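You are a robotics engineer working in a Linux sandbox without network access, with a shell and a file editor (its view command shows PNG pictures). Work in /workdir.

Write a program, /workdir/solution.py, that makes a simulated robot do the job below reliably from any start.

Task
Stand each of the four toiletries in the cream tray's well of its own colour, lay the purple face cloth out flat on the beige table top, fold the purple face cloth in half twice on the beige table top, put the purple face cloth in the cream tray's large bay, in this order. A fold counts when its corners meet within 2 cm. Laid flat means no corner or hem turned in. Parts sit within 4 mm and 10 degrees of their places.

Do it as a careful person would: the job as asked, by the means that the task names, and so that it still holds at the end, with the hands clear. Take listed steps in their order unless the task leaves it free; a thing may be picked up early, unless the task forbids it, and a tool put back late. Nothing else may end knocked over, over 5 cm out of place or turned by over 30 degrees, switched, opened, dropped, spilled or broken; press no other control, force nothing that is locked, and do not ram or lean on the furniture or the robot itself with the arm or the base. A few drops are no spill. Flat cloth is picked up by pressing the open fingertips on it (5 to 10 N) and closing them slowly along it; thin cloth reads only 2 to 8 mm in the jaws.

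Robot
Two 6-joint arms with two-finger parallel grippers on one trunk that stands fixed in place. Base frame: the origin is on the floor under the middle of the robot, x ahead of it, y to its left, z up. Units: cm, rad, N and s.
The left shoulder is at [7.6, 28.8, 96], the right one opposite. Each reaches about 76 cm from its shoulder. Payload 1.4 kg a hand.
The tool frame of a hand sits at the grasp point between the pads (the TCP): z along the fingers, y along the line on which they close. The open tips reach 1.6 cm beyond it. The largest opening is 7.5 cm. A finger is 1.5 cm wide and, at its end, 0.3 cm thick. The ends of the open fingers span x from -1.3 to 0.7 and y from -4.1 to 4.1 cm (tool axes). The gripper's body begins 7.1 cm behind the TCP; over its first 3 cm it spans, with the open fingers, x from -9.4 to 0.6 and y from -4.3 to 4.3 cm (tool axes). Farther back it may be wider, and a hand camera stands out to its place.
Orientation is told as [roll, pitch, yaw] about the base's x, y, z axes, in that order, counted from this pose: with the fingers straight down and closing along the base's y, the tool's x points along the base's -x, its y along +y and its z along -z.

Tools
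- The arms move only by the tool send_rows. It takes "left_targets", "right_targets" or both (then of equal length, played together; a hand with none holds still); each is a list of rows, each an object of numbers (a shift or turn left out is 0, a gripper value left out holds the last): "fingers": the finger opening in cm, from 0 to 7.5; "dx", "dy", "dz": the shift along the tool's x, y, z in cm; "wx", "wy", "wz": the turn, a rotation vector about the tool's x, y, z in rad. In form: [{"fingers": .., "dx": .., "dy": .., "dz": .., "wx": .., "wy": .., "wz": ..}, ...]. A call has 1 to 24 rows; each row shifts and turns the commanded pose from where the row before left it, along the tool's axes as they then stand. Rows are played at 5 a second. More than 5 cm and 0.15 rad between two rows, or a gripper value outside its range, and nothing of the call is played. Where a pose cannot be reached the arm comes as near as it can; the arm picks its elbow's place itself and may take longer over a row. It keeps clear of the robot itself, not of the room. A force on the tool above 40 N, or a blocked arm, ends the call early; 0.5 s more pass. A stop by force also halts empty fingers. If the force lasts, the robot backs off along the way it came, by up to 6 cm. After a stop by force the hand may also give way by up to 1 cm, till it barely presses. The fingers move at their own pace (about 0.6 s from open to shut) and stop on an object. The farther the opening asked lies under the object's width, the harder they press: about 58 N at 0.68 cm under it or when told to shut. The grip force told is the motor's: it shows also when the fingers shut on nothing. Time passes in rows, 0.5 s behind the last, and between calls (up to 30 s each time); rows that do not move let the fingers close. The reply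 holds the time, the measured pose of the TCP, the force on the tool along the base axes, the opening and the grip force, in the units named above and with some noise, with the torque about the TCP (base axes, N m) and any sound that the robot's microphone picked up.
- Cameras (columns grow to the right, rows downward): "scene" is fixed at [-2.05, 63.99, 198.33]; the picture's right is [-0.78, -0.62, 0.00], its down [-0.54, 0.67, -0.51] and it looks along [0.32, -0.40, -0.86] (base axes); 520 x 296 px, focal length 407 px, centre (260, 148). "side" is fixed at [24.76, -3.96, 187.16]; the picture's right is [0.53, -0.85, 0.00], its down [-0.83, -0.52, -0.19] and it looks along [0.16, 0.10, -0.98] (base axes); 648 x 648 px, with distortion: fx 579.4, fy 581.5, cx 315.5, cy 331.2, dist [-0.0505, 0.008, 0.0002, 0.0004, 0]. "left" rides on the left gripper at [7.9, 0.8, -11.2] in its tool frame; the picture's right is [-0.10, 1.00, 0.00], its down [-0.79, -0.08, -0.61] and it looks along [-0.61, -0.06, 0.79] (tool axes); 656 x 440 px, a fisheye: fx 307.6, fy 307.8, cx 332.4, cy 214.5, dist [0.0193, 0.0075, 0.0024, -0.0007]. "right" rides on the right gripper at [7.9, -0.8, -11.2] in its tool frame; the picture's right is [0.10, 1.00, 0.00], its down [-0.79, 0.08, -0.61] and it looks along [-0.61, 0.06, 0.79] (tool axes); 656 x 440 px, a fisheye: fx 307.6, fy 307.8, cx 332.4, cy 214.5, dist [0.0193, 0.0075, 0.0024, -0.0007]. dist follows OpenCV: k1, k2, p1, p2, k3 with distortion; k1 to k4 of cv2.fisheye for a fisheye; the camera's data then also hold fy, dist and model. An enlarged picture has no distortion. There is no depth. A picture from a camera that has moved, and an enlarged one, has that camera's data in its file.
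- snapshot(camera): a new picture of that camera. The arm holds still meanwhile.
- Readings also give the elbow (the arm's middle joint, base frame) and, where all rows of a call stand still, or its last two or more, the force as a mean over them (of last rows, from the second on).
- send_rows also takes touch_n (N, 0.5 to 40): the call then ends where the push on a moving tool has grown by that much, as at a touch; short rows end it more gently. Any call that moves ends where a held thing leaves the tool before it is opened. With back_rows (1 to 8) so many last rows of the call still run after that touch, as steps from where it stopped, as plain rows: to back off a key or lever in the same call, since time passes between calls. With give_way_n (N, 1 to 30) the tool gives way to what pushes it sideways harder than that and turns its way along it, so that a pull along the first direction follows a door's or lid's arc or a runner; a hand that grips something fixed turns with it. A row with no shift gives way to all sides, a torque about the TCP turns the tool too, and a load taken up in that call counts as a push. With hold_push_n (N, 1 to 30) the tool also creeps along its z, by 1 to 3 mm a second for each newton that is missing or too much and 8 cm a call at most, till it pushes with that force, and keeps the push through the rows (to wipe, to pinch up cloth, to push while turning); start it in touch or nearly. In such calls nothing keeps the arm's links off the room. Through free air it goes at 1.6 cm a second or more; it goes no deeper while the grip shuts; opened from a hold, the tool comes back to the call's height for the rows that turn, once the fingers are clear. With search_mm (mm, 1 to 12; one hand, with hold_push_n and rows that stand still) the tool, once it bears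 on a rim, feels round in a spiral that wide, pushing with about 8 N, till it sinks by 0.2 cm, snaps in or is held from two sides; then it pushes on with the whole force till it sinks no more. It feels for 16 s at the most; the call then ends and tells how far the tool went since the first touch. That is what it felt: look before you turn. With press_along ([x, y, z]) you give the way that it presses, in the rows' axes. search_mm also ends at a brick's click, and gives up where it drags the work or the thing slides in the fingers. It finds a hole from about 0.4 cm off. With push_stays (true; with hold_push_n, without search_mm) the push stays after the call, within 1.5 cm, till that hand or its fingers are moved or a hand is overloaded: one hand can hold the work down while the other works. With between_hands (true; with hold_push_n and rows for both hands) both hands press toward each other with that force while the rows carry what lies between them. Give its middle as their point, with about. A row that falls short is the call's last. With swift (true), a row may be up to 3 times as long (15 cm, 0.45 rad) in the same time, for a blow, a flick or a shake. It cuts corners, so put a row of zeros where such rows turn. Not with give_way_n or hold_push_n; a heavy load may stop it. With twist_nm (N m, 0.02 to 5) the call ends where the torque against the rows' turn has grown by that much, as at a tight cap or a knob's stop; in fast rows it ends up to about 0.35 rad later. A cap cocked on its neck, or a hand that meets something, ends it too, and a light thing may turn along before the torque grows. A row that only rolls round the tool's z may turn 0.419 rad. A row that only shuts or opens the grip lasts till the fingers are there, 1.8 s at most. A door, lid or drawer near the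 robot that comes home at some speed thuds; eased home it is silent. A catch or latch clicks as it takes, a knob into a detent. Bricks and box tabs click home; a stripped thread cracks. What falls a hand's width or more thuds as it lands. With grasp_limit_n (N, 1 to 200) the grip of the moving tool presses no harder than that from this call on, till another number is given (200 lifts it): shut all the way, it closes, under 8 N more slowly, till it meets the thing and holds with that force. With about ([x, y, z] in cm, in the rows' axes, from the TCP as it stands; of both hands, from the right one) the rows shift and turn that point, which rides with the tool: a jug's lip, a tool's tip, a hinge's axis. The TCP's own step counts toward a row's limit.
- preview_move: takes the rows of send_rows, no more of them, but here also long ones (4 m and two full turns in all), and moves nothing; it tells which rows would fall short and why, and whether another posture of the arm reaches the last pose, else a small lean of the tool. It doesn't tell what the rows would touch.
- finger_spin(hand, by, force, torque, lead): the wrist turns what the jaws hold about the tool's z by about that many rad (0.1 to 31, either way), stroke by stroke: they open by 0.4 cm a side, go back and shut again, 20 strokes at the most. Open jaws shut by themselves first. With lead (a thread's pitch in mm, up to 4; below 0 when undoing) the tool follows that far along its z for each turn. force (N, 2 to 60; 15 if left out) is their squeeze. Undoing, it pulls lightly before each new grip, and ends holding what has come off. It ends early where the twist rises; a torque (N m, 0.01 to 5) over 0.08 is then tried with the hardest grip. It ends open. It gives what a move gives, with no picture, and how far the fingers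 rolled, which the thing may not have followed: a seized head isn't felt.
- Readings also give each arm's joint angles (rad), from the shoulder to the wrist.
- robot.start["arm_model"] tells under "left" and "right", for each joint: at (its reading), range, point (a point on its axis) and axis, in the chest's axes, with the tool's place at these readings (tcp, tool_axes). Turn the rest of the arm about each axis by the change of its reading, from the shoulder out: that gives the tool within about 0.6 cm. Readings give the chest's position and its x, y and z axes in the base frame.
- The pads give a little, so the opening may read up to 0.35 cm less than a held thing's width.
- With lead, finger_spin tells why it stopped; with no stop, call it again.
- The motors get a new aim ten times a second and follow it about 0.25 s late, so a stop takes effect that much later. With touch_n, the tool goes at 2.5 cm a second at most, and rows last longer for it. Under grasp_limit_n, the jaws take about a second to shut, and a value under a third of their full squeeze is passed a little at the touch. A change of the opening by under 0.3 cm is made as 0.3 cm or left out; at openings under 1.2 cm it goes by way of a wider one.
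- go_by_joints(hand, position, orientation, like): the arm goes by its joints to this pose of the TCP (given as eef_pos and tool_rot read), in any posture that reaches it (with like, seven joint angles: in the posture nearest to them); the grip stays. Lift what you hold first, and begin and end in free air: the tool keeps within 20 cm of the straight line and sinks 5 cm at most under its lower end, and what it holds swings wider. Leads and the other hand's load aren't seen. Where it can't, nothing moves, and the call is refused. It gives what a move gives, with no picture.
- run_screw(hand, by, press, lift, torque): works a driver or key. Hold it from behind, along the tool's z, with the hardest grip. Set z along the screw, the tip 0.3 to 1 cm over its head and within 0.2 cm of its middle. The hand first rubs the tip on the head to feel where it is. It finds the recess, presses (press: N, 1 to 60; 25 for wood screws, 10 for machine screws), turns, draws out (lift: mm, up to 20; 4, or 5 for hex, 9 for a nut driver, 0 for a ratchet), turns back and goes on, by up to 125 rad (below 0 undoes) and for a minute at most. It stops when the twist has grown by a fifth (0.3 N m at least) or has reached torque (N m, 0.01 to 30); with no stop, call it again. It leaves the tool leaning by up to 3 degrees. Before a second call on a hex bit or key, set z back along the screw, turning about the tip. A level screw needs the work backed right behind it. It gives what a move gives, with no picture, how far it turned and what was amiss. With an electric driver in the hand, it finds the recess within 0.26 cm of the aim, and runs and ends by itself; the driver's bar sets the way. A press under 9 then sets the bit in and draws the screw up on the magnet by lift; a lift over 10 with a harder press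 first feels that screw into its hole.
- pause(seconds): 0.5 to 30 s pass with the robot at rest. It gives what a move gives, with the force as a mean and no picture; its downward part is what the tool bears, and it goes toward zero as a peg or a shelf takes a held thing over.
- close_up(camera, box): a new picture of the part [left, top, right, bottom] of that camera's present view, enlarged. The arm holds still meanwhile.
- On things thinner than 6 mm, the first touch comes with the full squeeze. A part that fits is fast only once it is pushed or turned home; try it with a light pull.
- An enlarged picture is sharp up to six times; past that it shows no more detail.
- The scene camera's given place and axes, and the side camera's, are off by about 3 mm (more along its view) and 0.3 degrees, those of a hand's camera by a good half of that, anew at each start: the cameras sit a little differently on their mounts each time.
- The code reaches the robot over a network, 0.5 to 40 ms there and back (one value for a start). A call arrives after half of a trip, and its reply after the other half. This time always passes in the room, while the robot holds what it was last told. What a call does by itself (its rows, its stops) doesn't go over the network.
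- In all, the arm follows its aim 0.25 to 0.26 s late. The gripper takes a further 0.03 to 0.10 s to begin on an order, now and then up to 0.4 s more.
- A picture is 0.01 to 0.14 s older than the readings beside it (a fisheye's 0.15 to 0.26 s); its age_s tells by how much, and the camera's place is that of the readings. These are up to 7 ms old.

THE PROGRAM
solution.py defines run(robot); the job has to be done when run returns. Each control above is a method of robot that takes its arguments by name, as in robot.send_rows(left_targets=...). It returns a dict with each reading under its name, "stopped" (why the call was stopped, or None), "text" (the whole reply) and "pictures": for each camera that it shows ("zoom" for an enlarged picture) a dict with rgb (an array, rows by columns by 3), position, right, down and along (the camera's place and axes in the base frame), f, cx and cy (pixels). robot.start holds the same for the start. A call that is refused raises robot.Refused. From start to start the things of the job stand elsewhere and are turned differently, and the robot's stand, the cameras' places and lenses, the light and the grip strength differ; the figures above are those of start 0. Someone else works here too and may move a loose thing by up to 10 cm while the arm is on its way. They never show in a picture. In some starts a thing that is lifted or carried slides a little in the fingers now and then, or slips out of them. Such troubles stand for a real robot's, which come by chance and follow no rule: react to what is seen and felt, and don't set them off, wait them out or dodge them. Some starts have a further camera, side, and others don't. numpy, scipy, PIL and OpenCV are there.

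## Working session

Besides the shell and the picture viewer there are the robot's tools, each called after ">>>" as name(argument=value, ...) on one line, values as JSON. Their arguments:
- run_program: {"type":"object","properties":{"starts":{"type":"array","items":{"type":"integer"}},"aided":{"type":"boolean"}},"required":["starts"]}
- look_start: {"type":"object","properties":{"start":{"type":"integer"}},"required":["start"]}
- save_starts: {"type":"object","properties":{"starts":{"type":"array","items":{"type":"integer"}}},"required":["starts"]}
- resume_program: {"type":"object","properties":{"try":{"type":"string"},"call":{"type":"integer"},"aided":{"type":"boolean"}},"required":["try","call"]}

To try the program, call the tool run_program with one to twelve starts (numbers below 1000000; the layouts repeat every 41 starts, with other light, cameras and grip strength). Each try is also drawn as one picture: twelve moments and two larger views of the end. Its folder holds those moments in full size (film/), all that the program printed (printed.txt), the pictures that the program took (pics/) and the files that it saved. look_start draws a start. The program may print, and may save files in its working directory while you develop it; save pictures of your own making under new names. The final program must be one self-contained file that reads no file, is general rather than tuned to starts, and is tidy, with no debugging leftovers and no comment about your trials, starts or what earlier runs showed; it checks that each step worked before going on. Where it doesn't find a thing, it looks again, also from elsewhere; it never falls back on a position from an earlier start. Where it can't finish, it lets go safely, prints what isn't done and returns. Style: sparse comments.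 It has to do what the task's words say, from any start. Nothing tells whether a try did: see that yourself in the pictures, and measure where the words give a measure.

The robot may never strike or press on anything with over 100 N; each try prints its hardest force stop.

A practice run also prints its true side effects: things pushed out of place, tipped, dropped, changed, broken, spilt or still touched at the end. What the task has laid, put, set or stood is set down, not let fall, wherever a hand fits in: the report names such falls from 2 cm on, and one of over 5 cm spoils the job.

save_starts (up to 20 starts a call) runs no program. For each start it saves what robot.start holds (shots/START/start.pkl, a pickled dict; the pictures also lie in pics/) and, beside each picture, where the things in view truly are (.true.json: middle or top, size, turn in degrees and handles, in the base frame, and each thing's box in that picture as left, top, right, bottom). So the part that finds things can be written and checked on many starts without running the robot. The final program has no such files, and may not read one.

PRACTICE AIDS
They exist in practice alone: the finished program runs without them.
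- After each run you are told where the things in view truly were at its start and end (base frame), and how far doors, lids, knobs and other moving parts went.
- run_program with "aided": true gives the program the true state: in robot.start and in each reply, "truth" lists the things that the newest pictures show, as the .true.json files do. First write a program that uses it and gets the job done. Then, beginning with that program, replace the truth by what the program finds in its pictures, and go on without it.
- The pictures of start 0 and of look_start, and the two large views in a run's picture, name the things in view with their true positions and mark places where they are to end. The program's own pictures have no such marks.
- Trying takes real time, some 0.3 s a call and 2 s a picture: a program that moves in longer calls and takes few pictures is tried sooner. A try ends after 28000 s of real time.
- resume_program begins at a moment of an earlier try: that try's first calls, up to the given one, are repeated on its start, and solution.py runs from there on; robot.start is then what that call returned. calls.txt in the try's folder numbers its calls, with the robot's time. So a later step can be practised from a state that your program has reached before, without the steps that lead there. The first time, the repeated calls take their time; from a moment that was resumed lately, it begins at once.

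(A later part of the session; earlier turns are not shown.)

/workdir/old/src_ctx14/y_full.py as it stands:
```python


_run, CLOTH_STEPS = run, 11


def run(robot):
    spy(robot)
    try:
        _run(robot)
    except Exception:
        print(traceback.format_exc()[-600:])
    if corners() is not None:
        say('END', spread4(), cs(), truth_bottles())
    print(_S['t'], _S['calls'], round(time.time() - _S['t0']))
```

```bash
cd /workdir; cat src/x_trace.py src/y_full.py; cat dev/story.py; cat dev/ev.sh; cat dev/fakecloth.py; ls runs | tail -15
```

```text
import pickle, time, traceback
_log = open('log.txt', 'w') if __name__ != '__main__' else None
_S = dict(t=0, n=0, T={}, t0=time.time(), calls=0)
np.set_printoptions(suppress=True, linewidth=200, precision=2)
NAMES = dict(blue='shower gel bottle', orange='shampoo bottle', pink='hand cream jar', green='deodorant stick')


def say(*a):
    _log.write('%5.1f ' % _S['t'] + ' '.join(str(round(x, 2) if isinstance(x, float) else x) for x in a) + '\n'); _log.flush()


def spy(robot):
    for name in ('send_rows', 'snapshot', 'pause', 'close_up'):
        def wrapped(_f=getattr(robot, name), **k):
            r = _f(**k); _S['calls'] += 1
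            for t in r.get('truth', []): _S['T'][t['name']] = t
            _S['t'] = r.get('time_s', _S['t'])
            return r
        setattr(robot, name, wrapped)
    for t in robot.start.get('truth', []): _S['T'][t['name']] = t


def draw(o,C=None,size=300,half=24,marks=()):
    g=np.stack(np.meshgrid(np.linspace(half,-half,size),np.linspace(half,-half,size)),-1)[...,::-1]+o.centre
    im=np.zeros((size,size,3))
    for v in o.views[::-1]:
        s=v.at(v.raw,lifted(g,74.3));ok=np.isfinite(s[...,0])&((v.at(v.hidden,lifted(g,74.3))<.5)|(im.sum(2)==0));im[ok]=s[ok]
    im=im.astype(np.uint8).copy();px=lambda p:tuple(((half-(np.array(p)[:2]-o.centre))[::-1]*size/2/half).astype(int).tolist())
    for p,s in zip(o.ring[::3],o.seen[::3]):im[min(max(px(p)[1],0),size-1),min(max(px(p)[0],0),size-1)]=(0,255,0) if s else (255,0,0)
    for c in o.corners:cv2.circle(im,px(c.at),3,(0,255,255),1);cv2.putText(im,'%.0f'%(10*c.squareness),px(c.at-3*c.inward),0,.4,(0,0,0),1)
    if C is not None:
        for i,p in enumerate(C):cv2.circle(im,px(p),2,(255,255,0),-1);cv2.putText(im,str(i),px(np.array(p[:2])+[.5,-.7]),0,.35,(255,255,0),1)
    for p in marks:cv2.drawMarker(im,px(p),(255,0,0),1,8,1)
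    return im


def corners():
    return np.array(_S['T']['purple face cloth']['own_corners']) if 'purple face cloth' in _S['T'] else None


def keep(im, tag):
    _S['k'] = _S.get('k', 0) + 1
    cv2.imwrite('c%02d_%s.png' % (_S['k'], tag), np.ascontiguousarray(im[:, :, ::-1]))
    return _S['k']


def trace(kind, bot, *a):
    if kind == 'send':
        rows, reply = a
        say('  send', _S['calls'], [(m.name[0], len(r), m.pose[0].round(2).tolist(), m.opening, m.force.round().tolist()) for m, r in rows.items()], (bot.stopped or '')[:110])
        if _S.get('cine'):
            cine(bot, _S['cine'])
    elif kind == 'look':
        arm, v = a; _S['n'] += 1; W = bot.world
        pickle.dump(dict(x=W.x, known=W.known, filled=W.filled, loose=W.loose, leaflet=W.leaflet, cov=W.cov, slack=arm.slack, calls=_S['calls'], origin=v.origin, axes=v.axes, tint=v.tint, arm=arm.name, pose=arm.pose, held=arm.held,
                         pic=dict(rgb=cv2.imencode('.jpg', v.raw[:, :, ::-1], [1, 97])[1], f=v.focal[0], fy=v.focal[1], cx=v.centre[0], cy=v.centre[1], dist=v.dist), T=_S['T']), open('v%03d.pkl' % _S['n'], 'wb'))
        say(' look', _S['n'], arm.name, [len(g[1]) for g in v.fit.lines], v.confirms, 'kit', W.pose('kit'), 'red', W.pose('red'), 'sl', np.degrees(arm.slack).round(1), 'real', round(time.time() - _S['t0']))
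    elif kind == 'load':
        arm, v, foot, axis, share = a; c = arm.held[0]; t = _S['T'].get(NAMES[c]); k = _S['T'].get('cream shower kit tray')
        seat = placed(bot.world.pose('kit'), well(c)); extra = ''
        if t and k: extra = 'true', np.array(t['centre'][:2]) - placed(np.r_[k['centre'][:2], rad(k['yaw'])], well(c)), t.get('foot_top_z'), t.get('tilt')
        say(' load', c, 'off', foot[:2] - seat, 'z', foot[2], 'tilt', np.degrees(axis[:2]), 'moved', foot - arm.load()[1], 'share', share, *extra)
    elif kind == 'outline':
        o = a[0]; k = keep(draw(o, corners()), 'o'); t = _S['T'].get('purple face cloth', {})
        pickle.dump(dict(ring=o.ring, seen=o.seen, T=t, views=list(range(_S['n'] - len(o.views) + 1, _S['n'] + 1)), centre=o.centre), open('o%02d.pkl' % k, 'wb'))
        say('OUTLINE', k, 'seen', o.seen.mean(), 'area', o.area / CLOTH_SIDE ** 2, 'open', t.get('lies_open'), t.get('own_corners'), 'call', _S['calls'])
    elif kind == 'close':
        arm, o, old, c = a
        if o.found:
            o.centre = old.at; k = keep(draw(o, corners(), half=8, marks=[old.at]), 'n')
        say(' close', arm.name, _S.get('k'), 'shift', c and c.at - old.at, c and c.squareness, 'true', corners() is not None and norm(corners()[:, :2] - (c or old).at).min())
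    elif kind == 'pinch':
        say(' PINCH', [(m.name[0], m.opening, (m.tip - lifted(xy, 0)).round(1).tolist(), m.force.round().tolist(), round(math.degrees(facing(R))), round(math.degrees(math.acos(min(1, -R[2, 2]))))) for m, (xy, R) in a[0].items()])
    elif kind == 'under':
        arm, o, end, c = a
        if o.found:
            o.centre = end; keep(draw(o, corners(), half=8, marks=[end]), 'u')
        say(' under', arm.name, _S.get('k'), 'shift', c and c.at - end, c and c.squareness, 'true', cs())
    elif kind == 'laid':
        say(' laid', [(m.name[0], (m.tip - lifted(xy, 0)).round(1).tolist()) for m, xy in a[0].items()], cs())
    elif kind == 'lower':
        say(' LOWER', _S['calls'], [(m.name[0], l and round(float(l), 2), round(float(a[1][m]), 1), m.opening) for m, l in a[0].items()], 'hem', a[2], 'view', _S['n'], cs())
    elif kind == 'scoop':
        say(' SCOOP', [(m.name[0], m.opening, round(float((m.tip[:2] - e) @ i), 1), round(math.degrees(facing(R))), round(math.degrees(math.acos(min(1, -R[2, 2])))), m.force.round().tolist()) for m, (e, i, R) in a[0].items()], cs())
    elif kind == 'peek':
        v, xy, outward = a; _S['k'] = _S.get('k', 0) + 1; p = dict(v.picture); p['rgb'] = cv2.imencode('.png', p['rgb'][:, :, ::-1])[1]
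        pickle.dump(dict(pic=p, C=corners(), at=xy, outward=outward, tint=v.tint, view=_S['n'], stage=_S.get('stage')), open('z%02d.pkl' % _S['k'], 'wb'))
        say(' peek', _S['k'], xy, (v.picture['position'] - lifted(xy, 75)).round(1))
    elif kind == 'mid':
        if corners() is None: return
        spots, ahead = a; c = corners()[:, :2]
        if min(m.opening for m in spots) > 2:
            q = near_and_far(c); _S['idx'] = np.array([[norm(c - p).argmin() for p in pair] for pair in q]); _S['mids'] = q.mean(0)
        say(' MID', [(m.name[0], 'aim', round(float((xy - mid) @ ahead), 2), 'tip', round(float((m.tip[:2] - mid) @ ahead), 2), round(float((m.tip[:2] - mid) @ left_of(ahead)), 1), m.opening) for (m, (xy, R)), mid in zip(spots.items(), _S['mids'])], 'sides', norm(c[_S['idx'][0]] - c[_S['idx'][1]]), 'z', corners()[_S['idx'].ravel(), 2], 'view', _S['n'])
    elif kind == 'bottles':
        say('BOTTLES', _S['calls'], truth_bottles())
    elif kind == 'glance':
        if _S.get('filming'): [bot.look(m) for m in bot.arms]
    elif kind == 'film':
        if _S.get('filming'):
            film(bot.robot, a[0][:2] - [8, 0], 20, cam='scene')
    elif kind == 'stage':
        _S['stage'] = a
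        say('STAGE', _S['calls'], *a, corners() is not None and spread4(), cs())
        if a[0] and 'idx' in _S: say('FOLD', a[0], *(fold1() if a[0] == 1 else fold2(a[2])))
    elif kind == 'trouble':
        say('TROUBLE', _S['calls'], str(a[0])[:150], '' if isinstance(a[0], Trouble) else traceback.format_exc()[-900:])
    else:
        say(kind, _S['calls'], *a)


def cs():
    c = corners()
    return None if c is None else c.round(1).tolist()


def truth_bottles():
    k = _S['T'].get('cream shower kit tray')
    return k and {c: ((np.array(_S['T'][n]['centre'][:2]) - placed(np.r_[k['centre'][:2], rad(k['yaw'])], well(c))).round(1).tolist(), _S['T'][n]['foot_top_z'][0]) for c, n in NAMES.items()}


def film(robot, centre, half=22, tag='f', cam=None):
    cam = cam or ('side' if _S.get('side', True) else 'scene')
    if cam not in _S:
        try:
            _S[cam] = robot.snapshot(camera=cam)['pictures'][cam]
        except robot.Refused:
            _S['side'] = False
            return film(robot, centre, half, tag)
    p = _S[cam]
    d = lifted(centre, 77) - p['position']; z = d @ p['along']
    u, v, s = p['cx'] + p['f'] * (d @ p['right']) / z, p['cy'] + p['f'] * (d @ p['down']) / z, p['f'] * half / z
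    h, w = p['rgb'].shape[:2]
    im = robot.close_up(camera=cam, box=[int(max(u - s, 0)), int(max(v - s, 0)), int(min(u + s, w)), int(min(v + s, h))])['pictures']['zoom']['rgb']
    k = keep(cv2.resize(im, None, fx=400 / max(im.shape), fy=400 / max(im.shape), interpolation=cv2.INTER_AREA), tag)
    say('FILM', k, {a: b for a, b in _S['T'].get('purple face cloth', {}).items() if a not in ('name', 'corners')})


def revive(robot, run, call=10 ** 9):
    import glob
    spy(robot)
    robot.start['pictures'] = pickle.load(open('/workdir/shots/0/start.pkl', 'rb'))['pictures']
    bot = Bot(robot); W = bot.world
    ds = [pickle.load(open(f, 'rb')) for f in sorted(glob.glob('/workdir/runs/%s/v*.pkl' % run))]
    d = [d for d in ds if d.get('calls', 0) <= call][-1]
    W.x, W.known, W.filled, W.loose, W.leaflet = d['x'], d['known'], d['filled'], d.get('loose', {}), d.get('leaflet')
    W.cov = d.get('cov', np.diag(np.square(([0.002] * 6 + [0.002] * 3 + [0.1] * 3) * 2 + [0.1, 0.1, 0.001] + [0.1, 0.1, 0.005] * 2)))
    for arm in bot.arms:
        arm.tint = [e['tint'] for e in ds if e['arm'] == arm.name][0]
    return bot


def spread4():
    c = corners()[:, :2]
    D = np.sort([norm(a - b) for a, b in itertools.combinations(c, 2)])
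    return D.round(1).tolist()


def variant():
    import os
    for k in range(1000):
        try:
            os.mkdir('/workdir/view/lock%d' % k)
            return k
        except FileExistsError:
            pass


def layers(order, way):
    """corners L1..L4 relative to L1: (u away from the robot, v outward, z)"""
    c = corners()[list(order)]; d = c[:, :2] - c[0, :2]; u = left_of(way) * np.sign(left_of(way)[0])
    return 'L1', c[0].round(1).tolist(), 'L2..4', np.c_[d @ u, d @ way, c[:, 2]][1:].round(1).tolist(), 'spread', spread4()[-1]


def zoom_dump(bot, arm, view, c, half=4.5, tag='z'):
    uv = view.project(c); h = half * view.focal[0] / norm(c - view.origin)
    box = np.clip([uv[0] - h, uv[1] - h, uv[0] + h, uv[1] + h], 0, [656, 440] * 2).astype(int).tolist()
    z = bot.robot.close_up(camera=arm.name, box=box)['pictures']['zoom']
    _S['k'] = _S.get('k', 0) + 1
    pickle.dump(dict(rgb=cv2.imencode('.png', z['rgb'][:, :, ::-1])[1], f=z['f'], cx=z['cx'], cy=z['cy'], origin=view.origin, axes=view.axes, C=corners(), at=c, tint=view.tint, tag=tag, view=_S['n']), open('z%02d.pkl' % _S['k'], 'wb'))
    return z


def own(order):
    """like layers, in the frame of the stack's own lower sheet is not known: distances only"""
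    c = corners()[list(order)]
    return {'%d%d' % (i + 1, j + 1): round(float(norm(c[i, :2] - c[j, :2])), 1) for i, j in itertools.combinations(range(4), 2)}, c.round(1).tolist()


def cine(bot, arm, box=(150, 60, 510, 420)):
    time.sleep(0.25)
    im = bot.robot.close_up(camera=arm.name, box=list(box))['pictures']['zoom']['rgb']
    k = keep(np.clip(cv2.resize(im, (420, 420), interpolation=cv2.INTER_AREA) * 1.3, 0, 255).astype(np.uint8), 'c')
    say('CINE', k, arm.tip.round(1).tolist(), arm.opening, corners()[list(_S['order'])].round(1).tolist(), spread4()[-1])


def fold1():
    """top corner minus bottom corner, left and right: (u away from the robot, v to the left, z)"""
    c = corners(); top, bottom = c[_S['idx'][0]], c[_S['idx'][1]]
    v = unit((bottom[0] - bottom[1])[:2]); d = (top - bottom)[:, :2]
    return np.c_[d @ -left_of(v), d @ v, top[:, 2], bottom[:, 2]].round(1).tolist(), 'hems', norm((top[0] - top[1])[:2]).round(1), norm((bottom[0] - bottom[1])[:2]).round(1), 'idx', _S['idx'].ravel()


def fold2(side):
    """side: the lifted one (0 left); L1..L4"""
    (t0, t1), (b0, b1) = _S['idx'] if side == 0 else _S['idx'][:, ::-1]
    return layers((b1, t1, t0, b0), np.array([0, -1.0 if side == 0 else 1.0]))


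_run, CLOTH_STEPS = run, 12


def run(robot):
    spy(robot)
    try:
        _run(robot)
    except Exception:
        print(traceback.format_exc()[-600:])
    if corners() is not None:
        say('END', spread4(), cs(), truth_bottles())
    print(_S['t'], _S['calls'], round(time.time() - _S['t0']))
"""story.py RUN..: one short line per cloth step"""
import sys,re
for r in sys.argv[1:]:
    out=[];cur=''
    for l in open('/workdir/runs/%s/log.txt'%r):
        t=l.split()[0] if l.split() else ''
        if 'BOTTLES' in l: out.append('B@%s'%t)
        elif 'OUTLINE' in l: m=re.search(r'OUTLINE (\d+) seen (\S+) area (\S+) open (\S+)',l); cur='o%s:%s'%(m[1],m[4])+('' if float(m[2])>.93 else '(seen%s)'%m[2])
        elif 'STAGE' in l: m=re.search(r'STAGE (\d+) (\S+) (\S+)',l); out.append('|%s f%s/%s'%(cur,m[2],m[3][0]))
        elif ' FOLD 1' in l: out.append(re.sub(r', 7\d\.\d','',l.split('FOLD 1')[1].split('hems')[0]).replace(' ',''))
        elif ' FOLD 2' in l: out.append(re.sub(r', 7\d\.\d','',l.split('L2..4')[1]).replace(' ','').replace('spread','=').strip())
        elif 'TROUBLE' in l: out.append('T(%s)'%' '.join(l.split()[3:])[:48])
        elif ' PINCH' in l: out.append('P'+','.join(a+b for a,b in re.findall(r"\('(\w)', ([\d.]+)",l)))
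        elif ' SCOOP' in l: out.append('S'+','.join(a+b for a,b in re.findall(r"\('(\w)', ([\d.]+)",l)))
        elif ' rim ' in l: out.append('rim')
    print(r[4:],' '.join(out),'\n')
#!/bin/bash
# events of a run without sends and looks: ev.sh RUN [pattern]
grep -vE '^ *[0-9.]+ +(send|look|slid|load|seated|close|stretch) ' /workdir/runs/$1/log.txt | sed -e 's/np.float64//g; s/array//g' | grep -E "${2:-.}" | cut -c1-${W:-170}
src=open('/workdir/dev/fake.py').read().split("if __name__")
exec(src[0])
RealOutline=Outline
class FO:
    found=True
    def __init__(s,P):
        P=np.array(P,float);s.ring=np.concatenate([np.linspace(a,b,int(norm(b-a)/.2),endpoint=False) for a,b in zip(P,np.roll(P,-1,0))]);s.seen=np.ones(len(s.ring),bool);s.centre=P.mean(0);s.area=cv2.contourArea(P.astype(np.float32))
        s.corners=[Corner(s.ring,s.seen,norm(s.ring-p).argmin(),.2) for p in P]
    nearest=Outline.nearest;box=Outline.box
def fsetup(k):
    rb,bot,l=setup(k);W=bot.world;W.loose={};W.filled=set(TOILETRIES);W.berth=0.5
    bot.look=lambda a:V;bot.enlarge=lambda *a:V
    send=bot.send
    def s2(rows,**k):
        for r in rows.values():
            for x in r:
                if x.get('fingers')==0:x['fingers']=1.0
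        return send(rows,**k)
    bot.send=s2
    bot.play({bot.left:[(np.array([26,36,98.]),tool(0.))],bot.right:[(np.array([20,-30,98.]),tool(0.))]})
    return rb,bot,l
hem_shift=lambda *a:0.0
hem_and_fold=lambda *a:None
if __name__=='__main__':
  for k in map(int,sys.argv[1:]) if sys.argv[1:] else range(41):
    rb,bot,l=fsetup(k);W=bot.world;C=np.array(l['cloth'])[:,:2];cl=Cloth(bot,C.mean(0));t0=time.time()
    out=['%.1f'%best_place(bot,W.pose('red'))[0]]
    def wrapm(obj,name,tag):
        f=getattr(obj,name)
        def g(*a):
            out.append(tag(*a));return f(*a)
        setattr(obj,name,g)
    lean=lambda R:'%d'%np.degrees(np.arccos(min(1,-R[2,2])))
    wrapm(cl.tray,'slide',lambda g:'slide%s'%(g-W.pose('red'))[:2].round())
    wrapm(cl.flattener,'spread',lambda *a:'spread');wrapm(cl.flattener,'draw_over',lambda *a:'draw'+'H'*int(a[2]))
    wrapm(cl.folder,'first_fold',lambda g,c,e,s:'F1(%s x%.0f s%d)'%(','.join(lean(R) for _,R in g.values()),e[0],s))
    wrapm(cl.folder,'second_fold',lambda p:'F2(%s%s%+d)'%(p[1].name[0],lean(p[5]),p[3][1].round()))
    wrapm(cl.folder,'stow',lambda p:'stow(%s%s in%d body%d R%s c%.1f)'%(p[1].name[0],lean(p[4]),np.degrees(bearing(p[3])),np.degrees(bearing(p[6])),lean(p[7]),p[0]))
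    try:
        cl.tray.make_room(FO([C[3],C[2],C[1],C[0]+[0,6]]));p=best_place(bot,W.pose('red'))[1]
        cl.tray.make_room(FO(np.array([[-1,-1],[1,-1],[1,1],[-1,1]])*14.75+p))
    except Trouble as e:out.append('TROUBLE '+str(e))
    cl.tray.slides=9
    room,p=best_place(bot,W.pose('red'));out.append('%.1f'%room);h=14.75
    sq=np.array([[-1,-1],[1,-1],[1,1],[-1,1]])
    def shapes():
        yield [C[3],C[2],C[1],C[0]+[0,6]]
        yield np.array([[2,14],[-1,-14],[16,-14],[20,0]])+p
        yield np.array([[-1,-1],[1,-1],[1,.8],[-.5,1]])*h+p
        yield sq*h+p
        yield sq*[7.6,h]+cl.open_corners.mean(0)+[7.4,0] if len(cl.open_corners) else sq*h+p
        yield sq*7.8+cl.open_corners[0]+[7.8,-7.8*np.sign(cl.open_corners[0][1]-p[1])] if len(cl.open_corners) else sq*h+p
        yield placed(W.pose('kit'),sq*7.8+[BAY_X,0])
    for P in shapes():
        o=FO(P);Outline=lambda *a,**k:o
        try:
            cl.centre=o.centre
            if cl.step():out.append('DONE')
        except Trouble as e:out.append('TROUBLE '+str(e))
    try:
        for _ in range(2):cl.tray.put_back()
        bot.park(*bot.arms)
    except Trouble as e:out.append('TROUBLE '+str(e))
    print(k,p,*out,round(rb.t),'%.0fs'%(time.time()-t0),flush=True)
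065_start76
066_start76
067_start76
068_start164
068_start166
068_start169
068_start171
068_start173
068_start177
068_start181
068_start183
068_start188
068_start193
068_start197
068_start204
```

```bash
cd /workdir; cat src/c_world.py | sed -n 1,150p; python3 dev/story.py 068_start188 068_start173 068_start183 068_start166 2>&1 | cut -c1-1500
```

```text
def sides(half, count, inset):
    """Points along the four sides of a rectangle, with their outward directions."""
    points, outward = [], []
    for axis, sign in itertools.product((0, 1), (-1, 1)):
        side = np.zeros((count, 2))
        side[:, axis] = sign * half[axis]
        side[:, 1 - axis] = np.linspace(-1, 1, count) * (half[1 - axis] - inset)
        points.append(side)
        outward.append(np.tile(np.eye(2)[axis] * sign, (count, 1)))
    return np.concatenate(points), np.concatenate(outward)


def circle(count):
    return toward(np.linspace(0, 2 * np.pi, count, endpoint=False))


def kit_rim(count):
    points, outward = sides(KIT_HALF - 0.12, count, 1.5)
    return np.r_[points, points[:count] * [0, 1] + [5.75, 0]], np.r_[outward, outward[:count]]


def well(colour):
    return np.array([WELL_X, TOILETRIES[colour][2]])


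def across(axis):
    u = unit(np.cross(axis, [1.0, 0, 0] if abs(axis[0]) < 0.7 else [0, 1.0, 0]))
    return np.array([u, np.cross(axis, u)])


def cylinder(colour, foot, axis, margin):
    r, h, _ = TOILETRIES[colour]
    ring = foot + circle(12) @ across(axis) * (r + margin)
    return np.concatenate([ring + axis * s for s in (-margin, h / 2, h + margin)])


def strength(view, colour):
    weights = {'green': (-0.7, 1, -0.3), 'pink': (0.3, -1, 0.7), 'orange': (0, 1, -1), 'blue': (-1, 0, 1),
               'red': (1, -1, 0), 'purple': (0, -1, 1)}
    return view.rgb @ np.array(weights[colour], np.float32)


def best_pose(layers, corner, yaws):
    """Where a flat pattern scores highest. Layers: (map at 1 cm a cell from `corner`, points in the thing's frame)."""
    best, pad = (-1e9, None), 26
    layers = [(np.pad(m, pad), points) for m, points in layers]
    rows, cols = np.array(layers[0][0].shape) - 2 * pad
    for yaw in yaws:
        total = np.zeros((rows, cols), np.float32)
        for m, points in layers:
            for i, j in np.round(placed(np.array([pad, pad, yaw]), points)).astype(int):
                total += m[i:i + rows, j:j + cols] / len(points)
        i, j = np.unravel_index(total.argmax(), total.shape)
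        if total[i, j] > best[0]:
            best = total[i, j], np.array([corner[0] + i, corner[1] + j, yaw])
    return best


def find_table(views):
    """The table's middle: where a bright, warm rectangle of its size ends on all sides."""
    xy, total = np.stack(np.mgrid[-5:130:0.5, -75:135:0.5], -1), 0
    size = (2 * TABLE_SIZE).astype(int)
    for view, axis, sign in itertools.product(views, (0, 1), (-1, 1)):
        warmth = np.log(np.maximum(view.at(view.raw, lifted(xy, TABLE_Z)) @ [1, 0.5, -1], 0) + 15)
        fall = np.nan_to_num(np.clip(np.roll(warmth, 2 * sign, axis) - np.roll(warmth, -2 * sign, axis), -0.6, 0.9))
        fall = ndimage.uniform_filter1d(fall, size[1 - axis], 1 - axis, mode='constant')
        total = total + np.roll(fall, -sign * size[axis] // 2, axis)
    total = np.where((np.abs(xy - [60, 30]) < [14, 30]).all(-1), blur(total, 1.0), -9)
    return xy[np.unravel_index(total.argmax(), total.shape)]


def find_leaflet(views, table):
    """The pose of the leaflet on the table's far half, from the outline and the print of its sloping face."""
    xy = table[:2] + np.stack(np.mgrid[-8:40:0.5, -62:62:0.5], -1)
    heights, steps = [0, 3, 8, 13, 18, 23, LEAFLET_HEIGHT], []
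    for view in views:
        light = np.log(blur(view.raw, 0.7) + 8)
        shades = np.where(view.hidden[..., None], np.nan, np.dstack([light.mean(2), 2.5 * (light[..., 2] - light[..., 0])]))
        cuts = np.array([view.at(shades, lifted(xy, TABLE_Z + h)) for h in heights])
        steps.append([np.tanh(norm(np.roll(cuts, 1, axis) - np.roll(cuts, -1, axis)) / 0.12) for axis in (1, 2)])
    steps, (depth, width) = np.nansum(steps, 0) / (np.isfinite(steps).sum(0) + 0.3), LEAFLET_HALF
    behind = (xy[..., 0] > table[0] + 8) & (np.abs(xy[..., 1] - table[1]) < 38)
    layers = [(9.0 * behind, np.zeros((1, 2)))]
    for h, ahead, aside in zip(heights, *steps):
        row = np.c_[np.full(21, LEAFLET_SLOPE * h - depth), np.linspace(-1, 1, 21) * width]
        if h == 0:
            layers += [(1.5 * np.maximum(ahead - aside, 0), row), (-0.5 * (ahead + aside), row - [2, 0])]
        elif h == LEAFLET_HEIGHT:
            layers += [(np.maximum(ahead - aside, 0), row)]
        else:
            layers += [(0.5 * aside, row[::20]), (-0.15 * (ahead + aside), row[::20] * [1, 1.1]), (0.25 * blur(ahead + aside, 3), row[1:-1])]
    return best_pose([(blur(m, 1.0)[::2, ::2], points) for m, points in layers], xy[0, 0], rad(np.arange(-30, 31, 2)))[1]


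class World:
    """A Kalman estimate of each arm's joint offsets and camera mount, and of the places of table and trays."""
    SLOT = {'left': 0, 'right': 12, 'table': 24, 'kit': 27, 'red': 30}
    SIZE = 33
    SLACK = np.array([0.006, 0.004, 0.004, 0.004, 0.006, 0.005])

    def __init__(self, table):
        arm = [0.008, 0.008, 0.008, 0.04, 0.035, 0.05] + [0.003] * 3 + [0.18] * 3
        self.cov = np.diag(np.square(arm + arm + [2.5, 2.5, 0.002] + [1.0] * 6))
        self.x = np.zeros(self.SIZE)
        self.x[24:26] = table
        self.known, self.filled = set(), set()
        self.berth = 0.0
        self.loose = {}
        self.leaflet = None

    def pose(self, name, x=None):
        return (self.x if x is None else x)[self.SLOT[name]:][:3].copy()

    def offsets(self, name):
        return self.x[self.SLOT[name]:][:6]

    def put(self, name, pose, doubt=(1.0, 1.0, 0.05)):
        k = slice(self.SLOT[name], self.SLOT[name] + 3)
        self.x[k], self.cov[k], self.cov[:, k] = pose, 0, 0
        self.cov[k, k] = np.diag(np.square(doubt))
        self.known.add(name)

    def seat(self, colour):
        return lifted(placed(self.pose('kit'), well(colour)), FLOOR_Z)

    def toiletries(self):
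        """Foot and axis of each toiletry that is known and in no hand."""
        return {**self.loose, **{colour: (self.seat(colour), UP) for colour in self.filled}}

    def on_table(self, xy):
        return -box_distance(within(self.pose('table'), xy), TABLE_SIZE / 2)

    def ground(self, xy):
        trays = [(self.pose(n), half) for n, half in (('kit', KIT_HALF), ('red', RED_HALF)) if n in self.known]
        return FLOOR_Z if any(box_distance(within(pose, xy), half) < 0 for pose, half in trays) else TABLE_Z

    def digest(self, arm, view):
        """Corrects the view's place from the edges that it shows, and learns from them."""
        fit = Fit(self, arm, view)
        for colour, foot, axis in [(c, *at) for c, at in self.toiletries().items()] + ([arm.load()] if arm.held else []):
            view.hidden |= view.covered(cylinder(colour, foot, axis, 0.3))
        fit.table_edges()
        for name in ('kit', 'red'):
            if name not in self.known or fit.misses(name):
                pose = self.search(view, name)
                if pose is not None:
                    self.put(name, pose)
                    fit = Fit(self, arm, view)
start188 T(the green one does not go into its well) T(the orange one does not go into its well) T(the blue one does not go into its well) T(the load has slid in the fingers) B@1048.2 |o1:0.4 f0/N rim |o2:0.41 f0/N Pr0.62 |o5:0.56 f0/N Pr0.36 |o8:0.39 f0/N T(the cloth has shifted) |o10:0.39 f0/N T(the cloth has shifted) |o13:0.39 f0/N T(the cloth has shifted) |o16:0.39 f0/N Pl0.82 |o20:0.22(seen0.92) f0/N Pl0.24,r0.36 |o23:0.69 f0/N Pl0.24,r0.24 |o26:0.68 f0/N Pl0.24,r0.22 |o29:0.89 f0/N Pl0.4,r0.0 Pr0.36 |o33:0.79 f0/N Pl0.24,r0.34 rim 

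start173 B@194.0 T(no free way for the right hand) T(no free way for the right hand) T(no free way for the right hand) T(no free way for the right hand) T(no free way for the right hand) T(no free way for the right hand) T(no free way for the right hand) T(no free way for the right hand) T(no free way for the right hand) T(no free way for the right hand) T(no free way for the right hand) T(no free way for the right hand) 

start183 B@170.9 |o1:0.35 f0/N rim |o2:0.35 f0/N Pl0.38,r0.0 Pr0.32 |o6:0.76 f0/N T(a hand falls short: row 1 (row 1: the arm would ) |o7:0.76 f0/N T(a hand falls short: row 1 (row 1: the arm would ) |o8:0.76 f0/N T(a hand falls short: row 1 (row 1: the arm would ) |o9:0.76 f0/N T(a hand falls short: row 1 (row 1: the arm would ) |o10:0.76 f0/N Pl0.32 |o12:0.3 f0/N Pl0.67,r0.26 |o15:0.66 f0/N Pl0.61,r0.35 T(the cloth has left the fingers) |o18:0.27 f0/N Pl0.29 |o20:0.3 f0/N Pl0.58,r0.38 |o23:0.69 f0/N Pl0.74,r0.48 rim 

start166 T(the blue one does not go into its well) T(the blue one does not go into its well) T(the blue one does not go into its well) T(the load has slid in the fingers) B@332.4 |o1:0.34 f0/N rim |o2:0.34 f0/N Pr0.5 |o4:0.49 f0/N Pl0.43,r0.54 T(the cloth has left the fingers) |o7:0.29 f0/N Pr0.21 T(the cloth has left the fingers) |o9:0.29 f0/N Pr0.35 |o11:0.42 f0/N Pr0.35 |o13:0.36 f0/N Pl0.69 |o15:0.32 f0/N Pr0.48 |o17:0.38 f0/N Pl0.37,r0.38 |o20:0.89 f0/N Pl0.35,r0.32 |o23:0.92 f0/N Pl0.0,r0.66 Pl0.51 |o27:0.84 f0/N Pl0.58,r0.69 T(the cloth has left the fingers) rim 
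```

```bash
cd /workdir; grep -E "carry|TROUBLE|load|BOTTLES" runs/068_start166/log.txt | sed -e 's/np.float64//g; s/array//g' | cut -c1-200 | head -40; echo; grep -E "carry|TROUBLE|BOTTLES" runs/068_start188/log.txt | sed -e 's/np.float64//g; s/array//g' | cut -c1-200 | head -60
```

```text
 15.1 carry 13 pink left [53.22 32.76 74.4 ] [0. 0. 1.] 10.0
 44.0  load pink off [1.05 0.66] z 82.3 tilt [ 2.37 -2.51] moved [-0.12 -0.16  0.17] share [0.81 0.64 1.   0.  ] true [1.23 0.54] [81.9, 87.3] 3
 62.9 carry 47 green left [55.31 25.48 74.4 ] [0. 0. 1.] 30.0
 81.7  load green off [ 0.2 -0.2] z 79.2 tilt [0.52 0.11] moved [ 0.03 -0.18  0.21] share [0.73 1.   0.   0.  ] true [-0.1  -0.25] [79.4, 86.8] 0
 93.3 carry 66 orange left [51.13 40.38 74.4 ] [0. 0. 1.] 15.0
110.5  load orange off [2.15 0.25] z 80.06 tilt [ 1.79 -0.25] moved [ 0.11 -0.04  0.01] share [0.5  1.   0.89 0.  ] true [2.05 0.04] [80.2, 90.2] 1
126.4 carry 92 blue left [48.94 47.63 74.4 ] [0. 0. 1.] 35.0
146.1  load blue off [0.47 0.33] z 79.99 tilt [ 4.16 -0.82] moved [-0.31 -0.08  0.13] share [0.94 0.71 0.22 0.  ] true [0.77 0.14] [80.0, 91.1] 2
156.0 TROUBLE 112 the blue one does not go into its well 
163.6  load blue off [-31.72 -49.48] z 76.8 tilt [-5.41  2.25] moved [ 0.22 -0.15  0.06] share [0.65 1.   0.5  0.  ] true [-13.53 -40.86] [76.7, 87.8] 2
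170.1 carry 121 blue left [67.3 56.2 74.4] [0. 0. 1.] 55.0
187.8  load blue off [-0.   -0.74] z 79.32 tilt [0.44 0.13] moved [ 0.08 -0.2   0.08] share [0.92 1.   0.   0.  ] true [18.37  7.44] [79.1, 90.2] 2
194.3  load blue off [-23.19  -4.46] z 79.97 tilt [-1.74 -0.05] moved [0.11 0.03 0.01] share [0.75 0.71 0.   0.  ] true [ 8.97 -8.86] [79.8, 90.9] 2
194.3 TROUBLE 134 the blue one does not go into its well 
201.8  load blue off [-45.87 -36.04] z 76.03 tilt [-1.01 -1.83] moved [-0.01  0.11 -0.03] share [0.75 1.   0.   0.  ] true [-13.43 -41.06] [76.0, 87.2] 4
208.1 carry 143 blue right [41. 12. 74.] [0. 0. 1.] 25.0
225.5  load blue off [-41.28 -30.14] z 76.83 tilt [1.78 0.93] moved [-0.06  0.05  0.09] share [0.8  1.   0.67 0.  ] true [ -8.53 -35.96] [76.9, 87.9] 2
232.1 carry 157 blue left [45.24 16.48 74.4 ] [0. 0. 1.] 10.0
251.4  load blue off [-10.16   2.85] z 80.41 tilt [ 0.82 -0.22] moved [ 0.07 -0.14  0.  ] share [0.67 1.   1.   0.  ] true [ -0.93 -32.96] [80.5, 91.4] 1
254.5 TROUBLE 167 the blue one does not go into its well 
266.6 carry 174 blue left [39.72  9.27 76.1 ] [-0.87  0.5   0.  ] 17.63
275.5 TROUBLE 179 the load has slid in the fingers 
277.5 carry 181 blue left [41.  6. 74.] [0. 0. 1.] 36.28
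293.7  load blue off [ -7.6  -41.52] z 75.8 tilt [-3.07 -1.66] moved [ 0.76  0.62 -0.56] share [0.33 0.   1.   0.  ] true [ -8.13 -41.86] [76.2, 87.3] 1
299.9 carry 195 blue left [48.95 47.9  74.4 ] [0. 0. 1.] 10.0
318.7  load blue off [ 0.07 -0.04] z 85.88 tilt [1.09 1.02] moved [ 0.08 -0.07  0.13] share [0.75 0.71 1.   0.  ] true [ 0.17 -0.06] [85.9, 96.9] 1
332.4 BOTTLES 218 {'blue': ([-0.0, -0.2], 74.4), 'orange': ([-0.1, -0.1], 74.4), 'pink': ([0.1, -0.1], 74.4), 'green': ([-0.1, 0.1], 74.4)}
405.9 TROUBLE 252 the cloth has left the fingers 
435.0 TROUBLE 265 the cloth has left the fingers 
706.0 TROUBLE 378 the cloth has left the fingers 

 15.0 carry 13 pink left [33.04 54.18 74.4 ] [0. 0. 1.] 10.0
 63.5 carry 44 green left [33.1  61.82 74.4 ] [0. 0. 1.] 20.0
 98.9 TROUBLE 62 the green one does not go into its well 
115.9 carry 71 orange left [36.98 89.52 74.4 ] [0. 0. 1.] 55.0
161.6 TROUBLE 90 the orange one does not go into its well 
177.7 carry 99 blue left [47.64 82.75 74.4 ] [0. 0. 1.] 55.0
209.0 TROUBLE 110 the blue one does not go into its well 
223.9 carry 119 green left [50. 18. 74.] [0. 0. 1.] 10.0
242.6 carry 131 green left [35.  6. 74.] [0. 0. 1.] 10.0
262.5 carry 144 green left [50. 18. 74.] [0. 0. 1.] 10.0
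280.5 carry 156 green left [35.  6. 74.] [0. 0. 1.] 10.0
302.1 carry 170 green left [50. 18. 74.] [0. 0. 1.] 10.0
319.9 carry 182 green left [35.  6. 74.] [0. 0. 1.] 10.0
338.8 carry 194 green left [50. 18. 74.] [0. 0. 1.] 10.0
359.1 carry 206 green left [35.  6. 74.] [0. 0. 1.] 10.0
379.0 carry 218 green left [50. 18. 74.] [0. 0. 1.] 10.0
403.6 carry 231 green left [35.  6. 74.] [0. 0. 1.] 10.0
428.8 carry 243 green left [50. 18. 74.] [0. 0. 1.] 10.0
455.9 carry 258 green left [35.  6. 74.] [0. 0. 1.] 10.0
480.5 carry 270 green left [50. 18. 74.] [0. 0. 1.] 10.0
504.2 carry 282 green left [35.  6. 74.] [0. 0. 1.] 10.0
529.4 carry 294 green left [50. 18. 74.] [0. 0. 1.] 10.0
553.7 carry 307 green left [35.  6. 74.] [0. 0. 1.] 10.0
579.5 carry 320 green left [50. 18. 74.] [0. 0. 1.] 10.0
602.7 carry 332 green left [35.  6. 74.] [0. 0. 1.] 10.0
628.3 carry 345 green left [50. 18. 74.] [0. 0. 1.] 10.0
651.3 carry 357 green left [35.  6. 74.] [0. 0. 1.] 10.0
679.6 carry 371 green left [50. 18. 74.] [0. 0. 1.] 10.0
704.7 carry 384 green left [35.  6. 74.] [0. 0. 1.] 10.0
732.6 carry 399 green left [50. 18. 74.] [0. 0. 1.] 10.0
754.8 carry 411 green left [35.  6. 74.] [0. 0. 1.] 10.0
778.2 carry 424 green left [50. 18. 74.] [0. 0. 1.] 10.0
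800.7 carry 436 green left [35.  6. 74.] [0. 0. 1.] 10.0
825.4 carry 448 green left [50. 18. 74.] [0. 0. 1.] 10.0
847.8 carry 460 green left [35.  6. 74.] [0. 0. 1.] 10.0
871.1 carry 472 green left [50. 18. 74.] [0. 0. 1.] 10.0
885.5 TROUBLE 478 the load has slid in the fingers 
887.8 carry 480 orange right [35.  6. 74.] [0. 0. 1.] 30.0
922.9 carry 495 orange right [29. 12. 74.] [0. 0. 1.] 10.0
945.8 carry 508 orange right [35.  6. 74.] [0. 0. 1.] 10.0
967.4 carry 522 orange right [29. 12. 74.] [0. 0. 1.] 10.0
986.6 carry 534 orange right [35.  6. 74.] [0. 0. 1.] 10.0
1006.4 carry 546 orange right [29. 12. 74.] [0. 0. 1.] 10.0
1027.5 carry 559 orange right [35.  6. 74.] [0. 0. 1.] 10.0
1048.2 BOTTLES 571 {'blue': ([14.8, -33.1], 74.0), 'orange': ([2.6, -40.7], 74.0), 'pink': ([0.0, 0.1], 74.4), 'green': ([13.6, -44.8], 74.0)}
1155.3 TROUBLE 619 the cloth has shifted 
1169.5 TROUBLE 626 the cloth has shifted 
1182.3 TROUBLE 633 the cloth has shifted 
```

```bash
cd /workdir; sed -n 150,371p src/c_world.py
```

```text
                    fit = Fit(self, arm, view)
                    fit.table_edges()
        for reach in (12, 6, 3):
            fit.solve(fit.lines + fit.tray_edges('kit', reach) + fit.tray_edges('red', reach), reach / 4)
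        n = self.SIZE
        self.x, self.cov, arm.slack = fit.x[:n], fit.cov[:n, :n], fit.x[n:]
        view.fit = fit
        view.confirms = {name for name in self.known if fit.agreement(name) > 0.5}
        return view

    def from_leaflet(self, xy, z=TABLE_Z):
        """Distance to the leaflet, which leans back from its foot."""
        if self.leaflet is None:
            return np.full(np.shape(xy)[:-1], 99.0)
        local = within(self.leaflet, xy)
        ahead = 0.9 * (LEAFLET_SLOPE * (z - TABLE_Z) - LEAFLET_HALF[0] - local[..., 0])
        return np.maximum(np.maximum(ahead, z - TABLE_Z - LEAFLET_HEIGHT - 0.5), np.abs(local[..., 1]) - LEAFLET_HALF[1] - 1)

    def clearance(self, points, ignore=()):
        """Distance from each point to the nearest thing above the table top."""
        xy, z = points[..., :2], points[..., 2]

        def prism(aside, top):
            return norm(np.maximum(np.stack([aside, z - top], -1), 0)) + np.minimum(np.maximum(aside, z - top), 0)

        gaps = [prism(xy[..., 0] - PLATE[0], PLATE[2]), self.from_leaflet(xy, z)]
        beside = within(self.pose('table'), xy) + TABLE_SIZE / 2
        gaps += [prism(np.maximum(beside[..., 1] + 5, 8 - beside[..., 0]), 88), prism(np.maximum(beside[..., 1] + 11, 17.5 - beside[..., 0]), 114)]
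        if 'kit' in self.known:
            local = within(self.pose('kit'), xy)
            walls = np.minimum(np.abs(box_distance(local, KIT_HALF - 0.15)), box_distance(local - [5.75, 0], [0, KIT_HALF[1]]))
            gaps.append(prism(walls - 0.15, RIM_Z))
        if 'red' in self.known and 'red' not in ignore:
            gaps.append(prism(box_distance(within(self.pose('red'), xy), RED_HALF), 75.2))
        for colour, (foot, axis) in self.toiletries().items():
            if colour not in ignore:
                (r, h, _), along = TOILETRIES[colour], (points - foot) @ axis
                gaps.append(box_distance(np.stack([norm(points - foot - along[..., None] * axis), along - h / 2], -1), [r, h / 2]) - self.berth)
        return np.min(gaps, 0)

    def search(self, view, name):
        corner = self.pose('table')[:2] - TABLE_SIZE / 2
        grid = corner + np.stack(np.mgrid[0:66:0.25, 0:121:0.25], -1)
        near = (norm(grid - view.origin[:2]) < 42)

        def flat(image, z):
            return np.nan_to_num(view.at(image, lifted(grid, z))) * near

        def coarse(m, sigma=2.0):
            return blur(m, sigma)[::4, ::4]

        if name == 'red':
            red, table = (coarse(flat(m, 75.0)) for m in (view.colour('red'), view.table))
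            score, pose = best_pose([(red - table, sides([7.0, 7.0], 12, 0)[0]), (table - 2 * red, sides([9.2, 9.2], 12, 0)[0])],
                                    corner, rad(np.arange(-45, 45, 3)))
            return pose if score > 0.95 else None
        light = flat(np.log(view.grey + 5), RIM_Z)
        ridge = np.clip((light - cv2.morphologyEx(light, cv2.MORPH_OPEN, np.ones((5, 5)))) / 0.12, 0, 1)
        ridge = coarse(ridge * grown(flat(view.plain, RIM_Z) > 0.9, -1))
        layers = [(6 * np.minimum(ridge - blur(ridge, 2.0), 0.2), kit_rim(20)[0])]
        for colour in sorted(set(TOILETRIES) - self.filled):
            layers.append((coarse(flat(view.colour(colour), 75.7)), well(colour) + circle(12) * (TOILETRIES[colour][0] + 0.3)))
        score, pose = best_pose(layers, corner, rad(np.arange(0, 360, 3)))
        self.score = score
        return pose if score > 0.4 + 0.2 * (len(layers) - 1) else None


class Fit:
    """One view's part in the estimate: the state of the world with this view's joint slack appended."""

    def __init__(self, world, arm, view):
        self.world, self.arm, self.view = world, arm, view
        n = world.SIZE
        self.prior = np.r_[world.x, np.zeros(6)]
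        self.cov = np.diag(np.r_[np.zeros(n), world.SLACK ** 2])
        self.cov[:n, :n] = world.cov
        for name in ('kit', 'red'):
            k = world.SLOT[name] + np.arange(3)
            self.cov[k, k] += np.square([0.05, 0.05, 0.002])
        self.information = np.linalg.inv(self.cov)
        self.lines = []
        self.set(self.prior)

    def set(self, x):
        arm, view, k = self.arm, self.view, self.world.SLOT[self.arm.name]
        self.x = x
        p, R = arm.corrected(x[k:k + 6], x[-6:])
        view.origin = p + R @ (arm.read_R.T @ (view.read_origin - arm.read_p) + x[k + 9:k + 12])
        view.axes = R @ turn(x[k + 6:k + 9]) @ arm.read_R.T @ view.read_axes
        _, _, points, axes = arm.kin.forward(arm.read_q + x[k:k + 6] + x[-6:])
        self.motion = np.zeros((6, len(x)))
        self.motion[:, k:k + 6] = self.motion[:, -6:] = np.c_[axes, np.cross(axes, view.origin - points)].T
        self.motion[3:, k:k + 6] -= arm.zeroing
        self.motion[:3, k + 6:k + 9] = self.motion[3:, k + 9:k + 12] = R

    def misfit(self, name, points, outward, rays):
        """Angles between rays and the edges they should lie on, and their change with the state."""
        pose, view = self.world.pose(name, self.x), self.view
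        at = lifted(placed(pose, points), points[:, 2])
        along = lifted(left_of(placed(pose, outward) - pose[:2]), 0)
        d = rays @ view.axes.T
        normal = unit(np.cross(at - view.origin, along))
        if name == 'table':
            at = view.origin + d * ((TABLE_Z - view.origin[2]) / np.minimum(d[:, 2], -0.1))[:, None]
        push = normal / norm(at - view.origin)[:, None]
        J = np.c_[np.cross(d, normal), push] @ self.motion
        J[:, self.world.SLOT[name]:][:, :3] = -np.c_[push[:, :2], (push[:, :2] * left_of(at[:, :2] - pose[:2])).sum(1)]
        pixels = view.focal[0] / view.zoom(at)
        return (normal * d).sum(1) * pixels, J * pixels[:, None]

    def solve(self, groups, scale):
        groups = [g for g in groups if len(g[1])]
        for _ in range(5 if groups else 0):
            H, g = self.information.copy(), self.information @ (self.prior - self.x)
            for group in groups:
                r, J = self.misfit(*group)
                weight = 1 / (1 + (r / scale) ** 2) / 1.3 ** 2
                H += J.T @ (J * weight[:, None])
                g -= J.T @ (r * weight)
            self.cov = np.linalg.inv(H)
            self.set(self.x + self.cov @ g)

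    def table_edges(self):
        """Takes for each side of the table the best straight run of edge with no table top beyond it."""
        view = self.view
        grey = np.clip(view.grey, 0, 255).astype(np.uint8)
        v, u = np.nonzero(cv2.Canny(grey, 30, 60, L2gradient=True))
        fall = -unit(np.stack([cv2.Sobel(blur(view.grey, 1), cv2.CV_32F, *d)[v, u] for d in ((1, 0), (0, 1))], -1))
        uv = np.c_[u, v] + 0.5
        top = blobs(grown(view.table, -2) & (view.value > 100), 400)
        top = grown(sum(top[:3], np.zeros(grey.shape)) > 0, 2)
        dimmed = sample(view.grey, uv + 4 * fall) / sample(view.grey, uv - 4 * fall)
        keep = (sample(top, uv - 4 * fall) > 0.9) & (dimmed < np.where(sample(view.coolness, uv + 4 * fall) > 0.02, 0.85, 0.5))
        keep &= (view.rays(uv)[:, 2] < -0.33) & (sample(view.hidden, uv + 3 * fall) < 0.1)
        uv, fall = uv[keep], fall[keep]
        if len(uv) < 30:
            return
        xy = view.on_plane(uv, TABLE_Z)
        tangent = unit(view.on_plane(uv + left_of(fall), TABLE_Z) - xy)
        facing = left_of(tangent) * np.sign(((view.on_plane(uv + fall, TABLE_Z) - xy) * left_of(tangent)).sum(1))[:, None]
        rays, rng = view.local_rays(uv), np.random.default_rng(0)
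        found = []
        for outward in np.r_[np.eye(2), -np.eye(2)]:
            point = outward * TABLE_SIZE / 2
            points, outwards = np.tile([*point, TABLE_Z], (len(uv), 1)), np.tile(outward, (len(uv), 1))
            r, J = self.misfit('table', points, outwards, rays)
            spread = np.sqrt(((J @ self.cov) * J).sum(1))
            by_stand = (outward[0] < 0) & ((view.origin[0] < PLATE[0] + 6) | (xy[:, 0] < PLATE[0] + 1.5))
            k = np.nonzero((facing @ outward > 0.9) & (np.abs(r) < 3 * spread + 2) & ~by_stand)[0]
            if len(k) < 40:
                continue
            normals = unit(np.cross(*rays[rng.choice(k, (2, 200))]))
            support = np.abs(normals @ rays[k].T) * view.focal[0] < 1.0
            along = np.abs(unit(np.cross(normals @ view.axes.T, UP))[:, :2] @ outward) < 0.2
            k = k[support[(support.sum(1) * along).argmax()]]
            if len(k) < 40 or not along.any():
                continue
            centre = xy[k].mean(0)
            across = np.linalg.svd(xy[k] - centre)[2][1]
            beyond = xy[k] + 5 * across * np.sign(across @ outward)
            behind = np.nan_to_num(view.at(top, lifted(beyond, TABLE_Z))).mean()
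            coloured = np.nan_to_num(sample(view.colour('red') | view.colour('purple'), uv[k] + 4 * fall[k])).mean()
            if behind < 0.3 and coloured < 0.3:
                k = k[np.argsort(xy[k] @ left_of(outward))][::max(3, len(k) // 40)]
                at = lifted(xy[k], TABLE_Z)
                exact, ok = view.edges(view.grey, at, lifted(np.tile(outward, (len(k), 1)), 0), 2, 3)
                found.append(('table', points[k][ok], outwards[k][ok], view.local_rays(exact[ok])))
        for line in sorted(found, key=lambda g: -len(g[1])):
            r, J = self.misfit(*line)
            if len(r) >= 10 and r @ np.linalg.solve(J @ self.cov @ J.T + np.eye(len(r)), r) < len(r) + 25:
                self.lines.append(line)
                self.solve(self.lines, 100.0)

    def tray_model(self, name):
        """Edges to look for: (image, points, outward, least response, width if it is a line)."""
        view = self.view
        eye = within(self.world.pose(name, self.x), view.origin)
        if name == 'red':
            points, outward = sides([RED_HALF, RED_HALF], 14, 1.5)
            z = np.where(((eye - points) * outward).sum(1) > 0, TABLE_Z, 75.2)
            return [(strength(view, 'red'), lifted(points, z), outward, 12, 0)]
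        points, outward = kit_rim(20)
        model = [(np.log(view.grey + 5), lifted(points, RIM_Z), outward, 0.03, 0.32)]
        for colour in sorted(set(TOILETRIES) - self.world.filled):
            r, out = TOILETRIES[colour][0], circle(24)
            far = (((well(colour) + out * r - eye) * out).sum(1) > 0)[:, None]
            points = well(colour) + out * (r + np.where(far, 0.52, 0.14))
            image = view.rgb @ np.array([1, 0, -1], np.float32) if colour == 'orange' else strength(view, colour)
            model.append((image, lifted(points, RING_Z), np.where(far, out, -out), 6, 0))
        return model

    def tray_edges(self, name, reach):
        view, pose, groups = self.view, self.world.pose(name, self.x), []
        self.expected = 0
        for image, points, outward, least, ridge in self.tray_model(name) if name in self.world.known else []:
            at = lifted(placed(pose, points), points[:, 2])
            direction = lifted(placed(pose, outward) - pose[:2], 0)
            uv, ok = view.edges(image, at, direction, reach, least, ridge)
            clear = (norm(at - view.origin) < 55) & (view.at(view.hidden, at) < 0.1)
            if ridge:
                clear &= view.at(grown(view.plain, -3), at) > 0.9
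            elif name == 'red':
                clear &= view.at(view.table, at + direction) > 0.9
            ok &= clear
            self.expected += clear.sum()
            groups.append((name, points[ok], outward[ok], view.local_rays(uv[ok])))
        return groups

    def agreement(self, name):
        """The share of a tray's edges in plain view that lie where they should."""
        good = sum((np.abs(self.misfit(*g)[0]) < 1.5).sum() for g in self.tray_edges(name, 3) if len(g[1]))
        return good / max(self.expected, 25)

    def misses(self, name):
        """Whether the tray's place is in view but the tray is not there."""
        before, cov = self.x, self.cov
        for reach in (12, 5):
            self.solve(self.lines + self.tray_edges(name, reach), reach / 4)
        missing = self.agreement(name) < 0.45 and self.expected > 25
        self.cov = cov
        self.set(before)
        return missing
```

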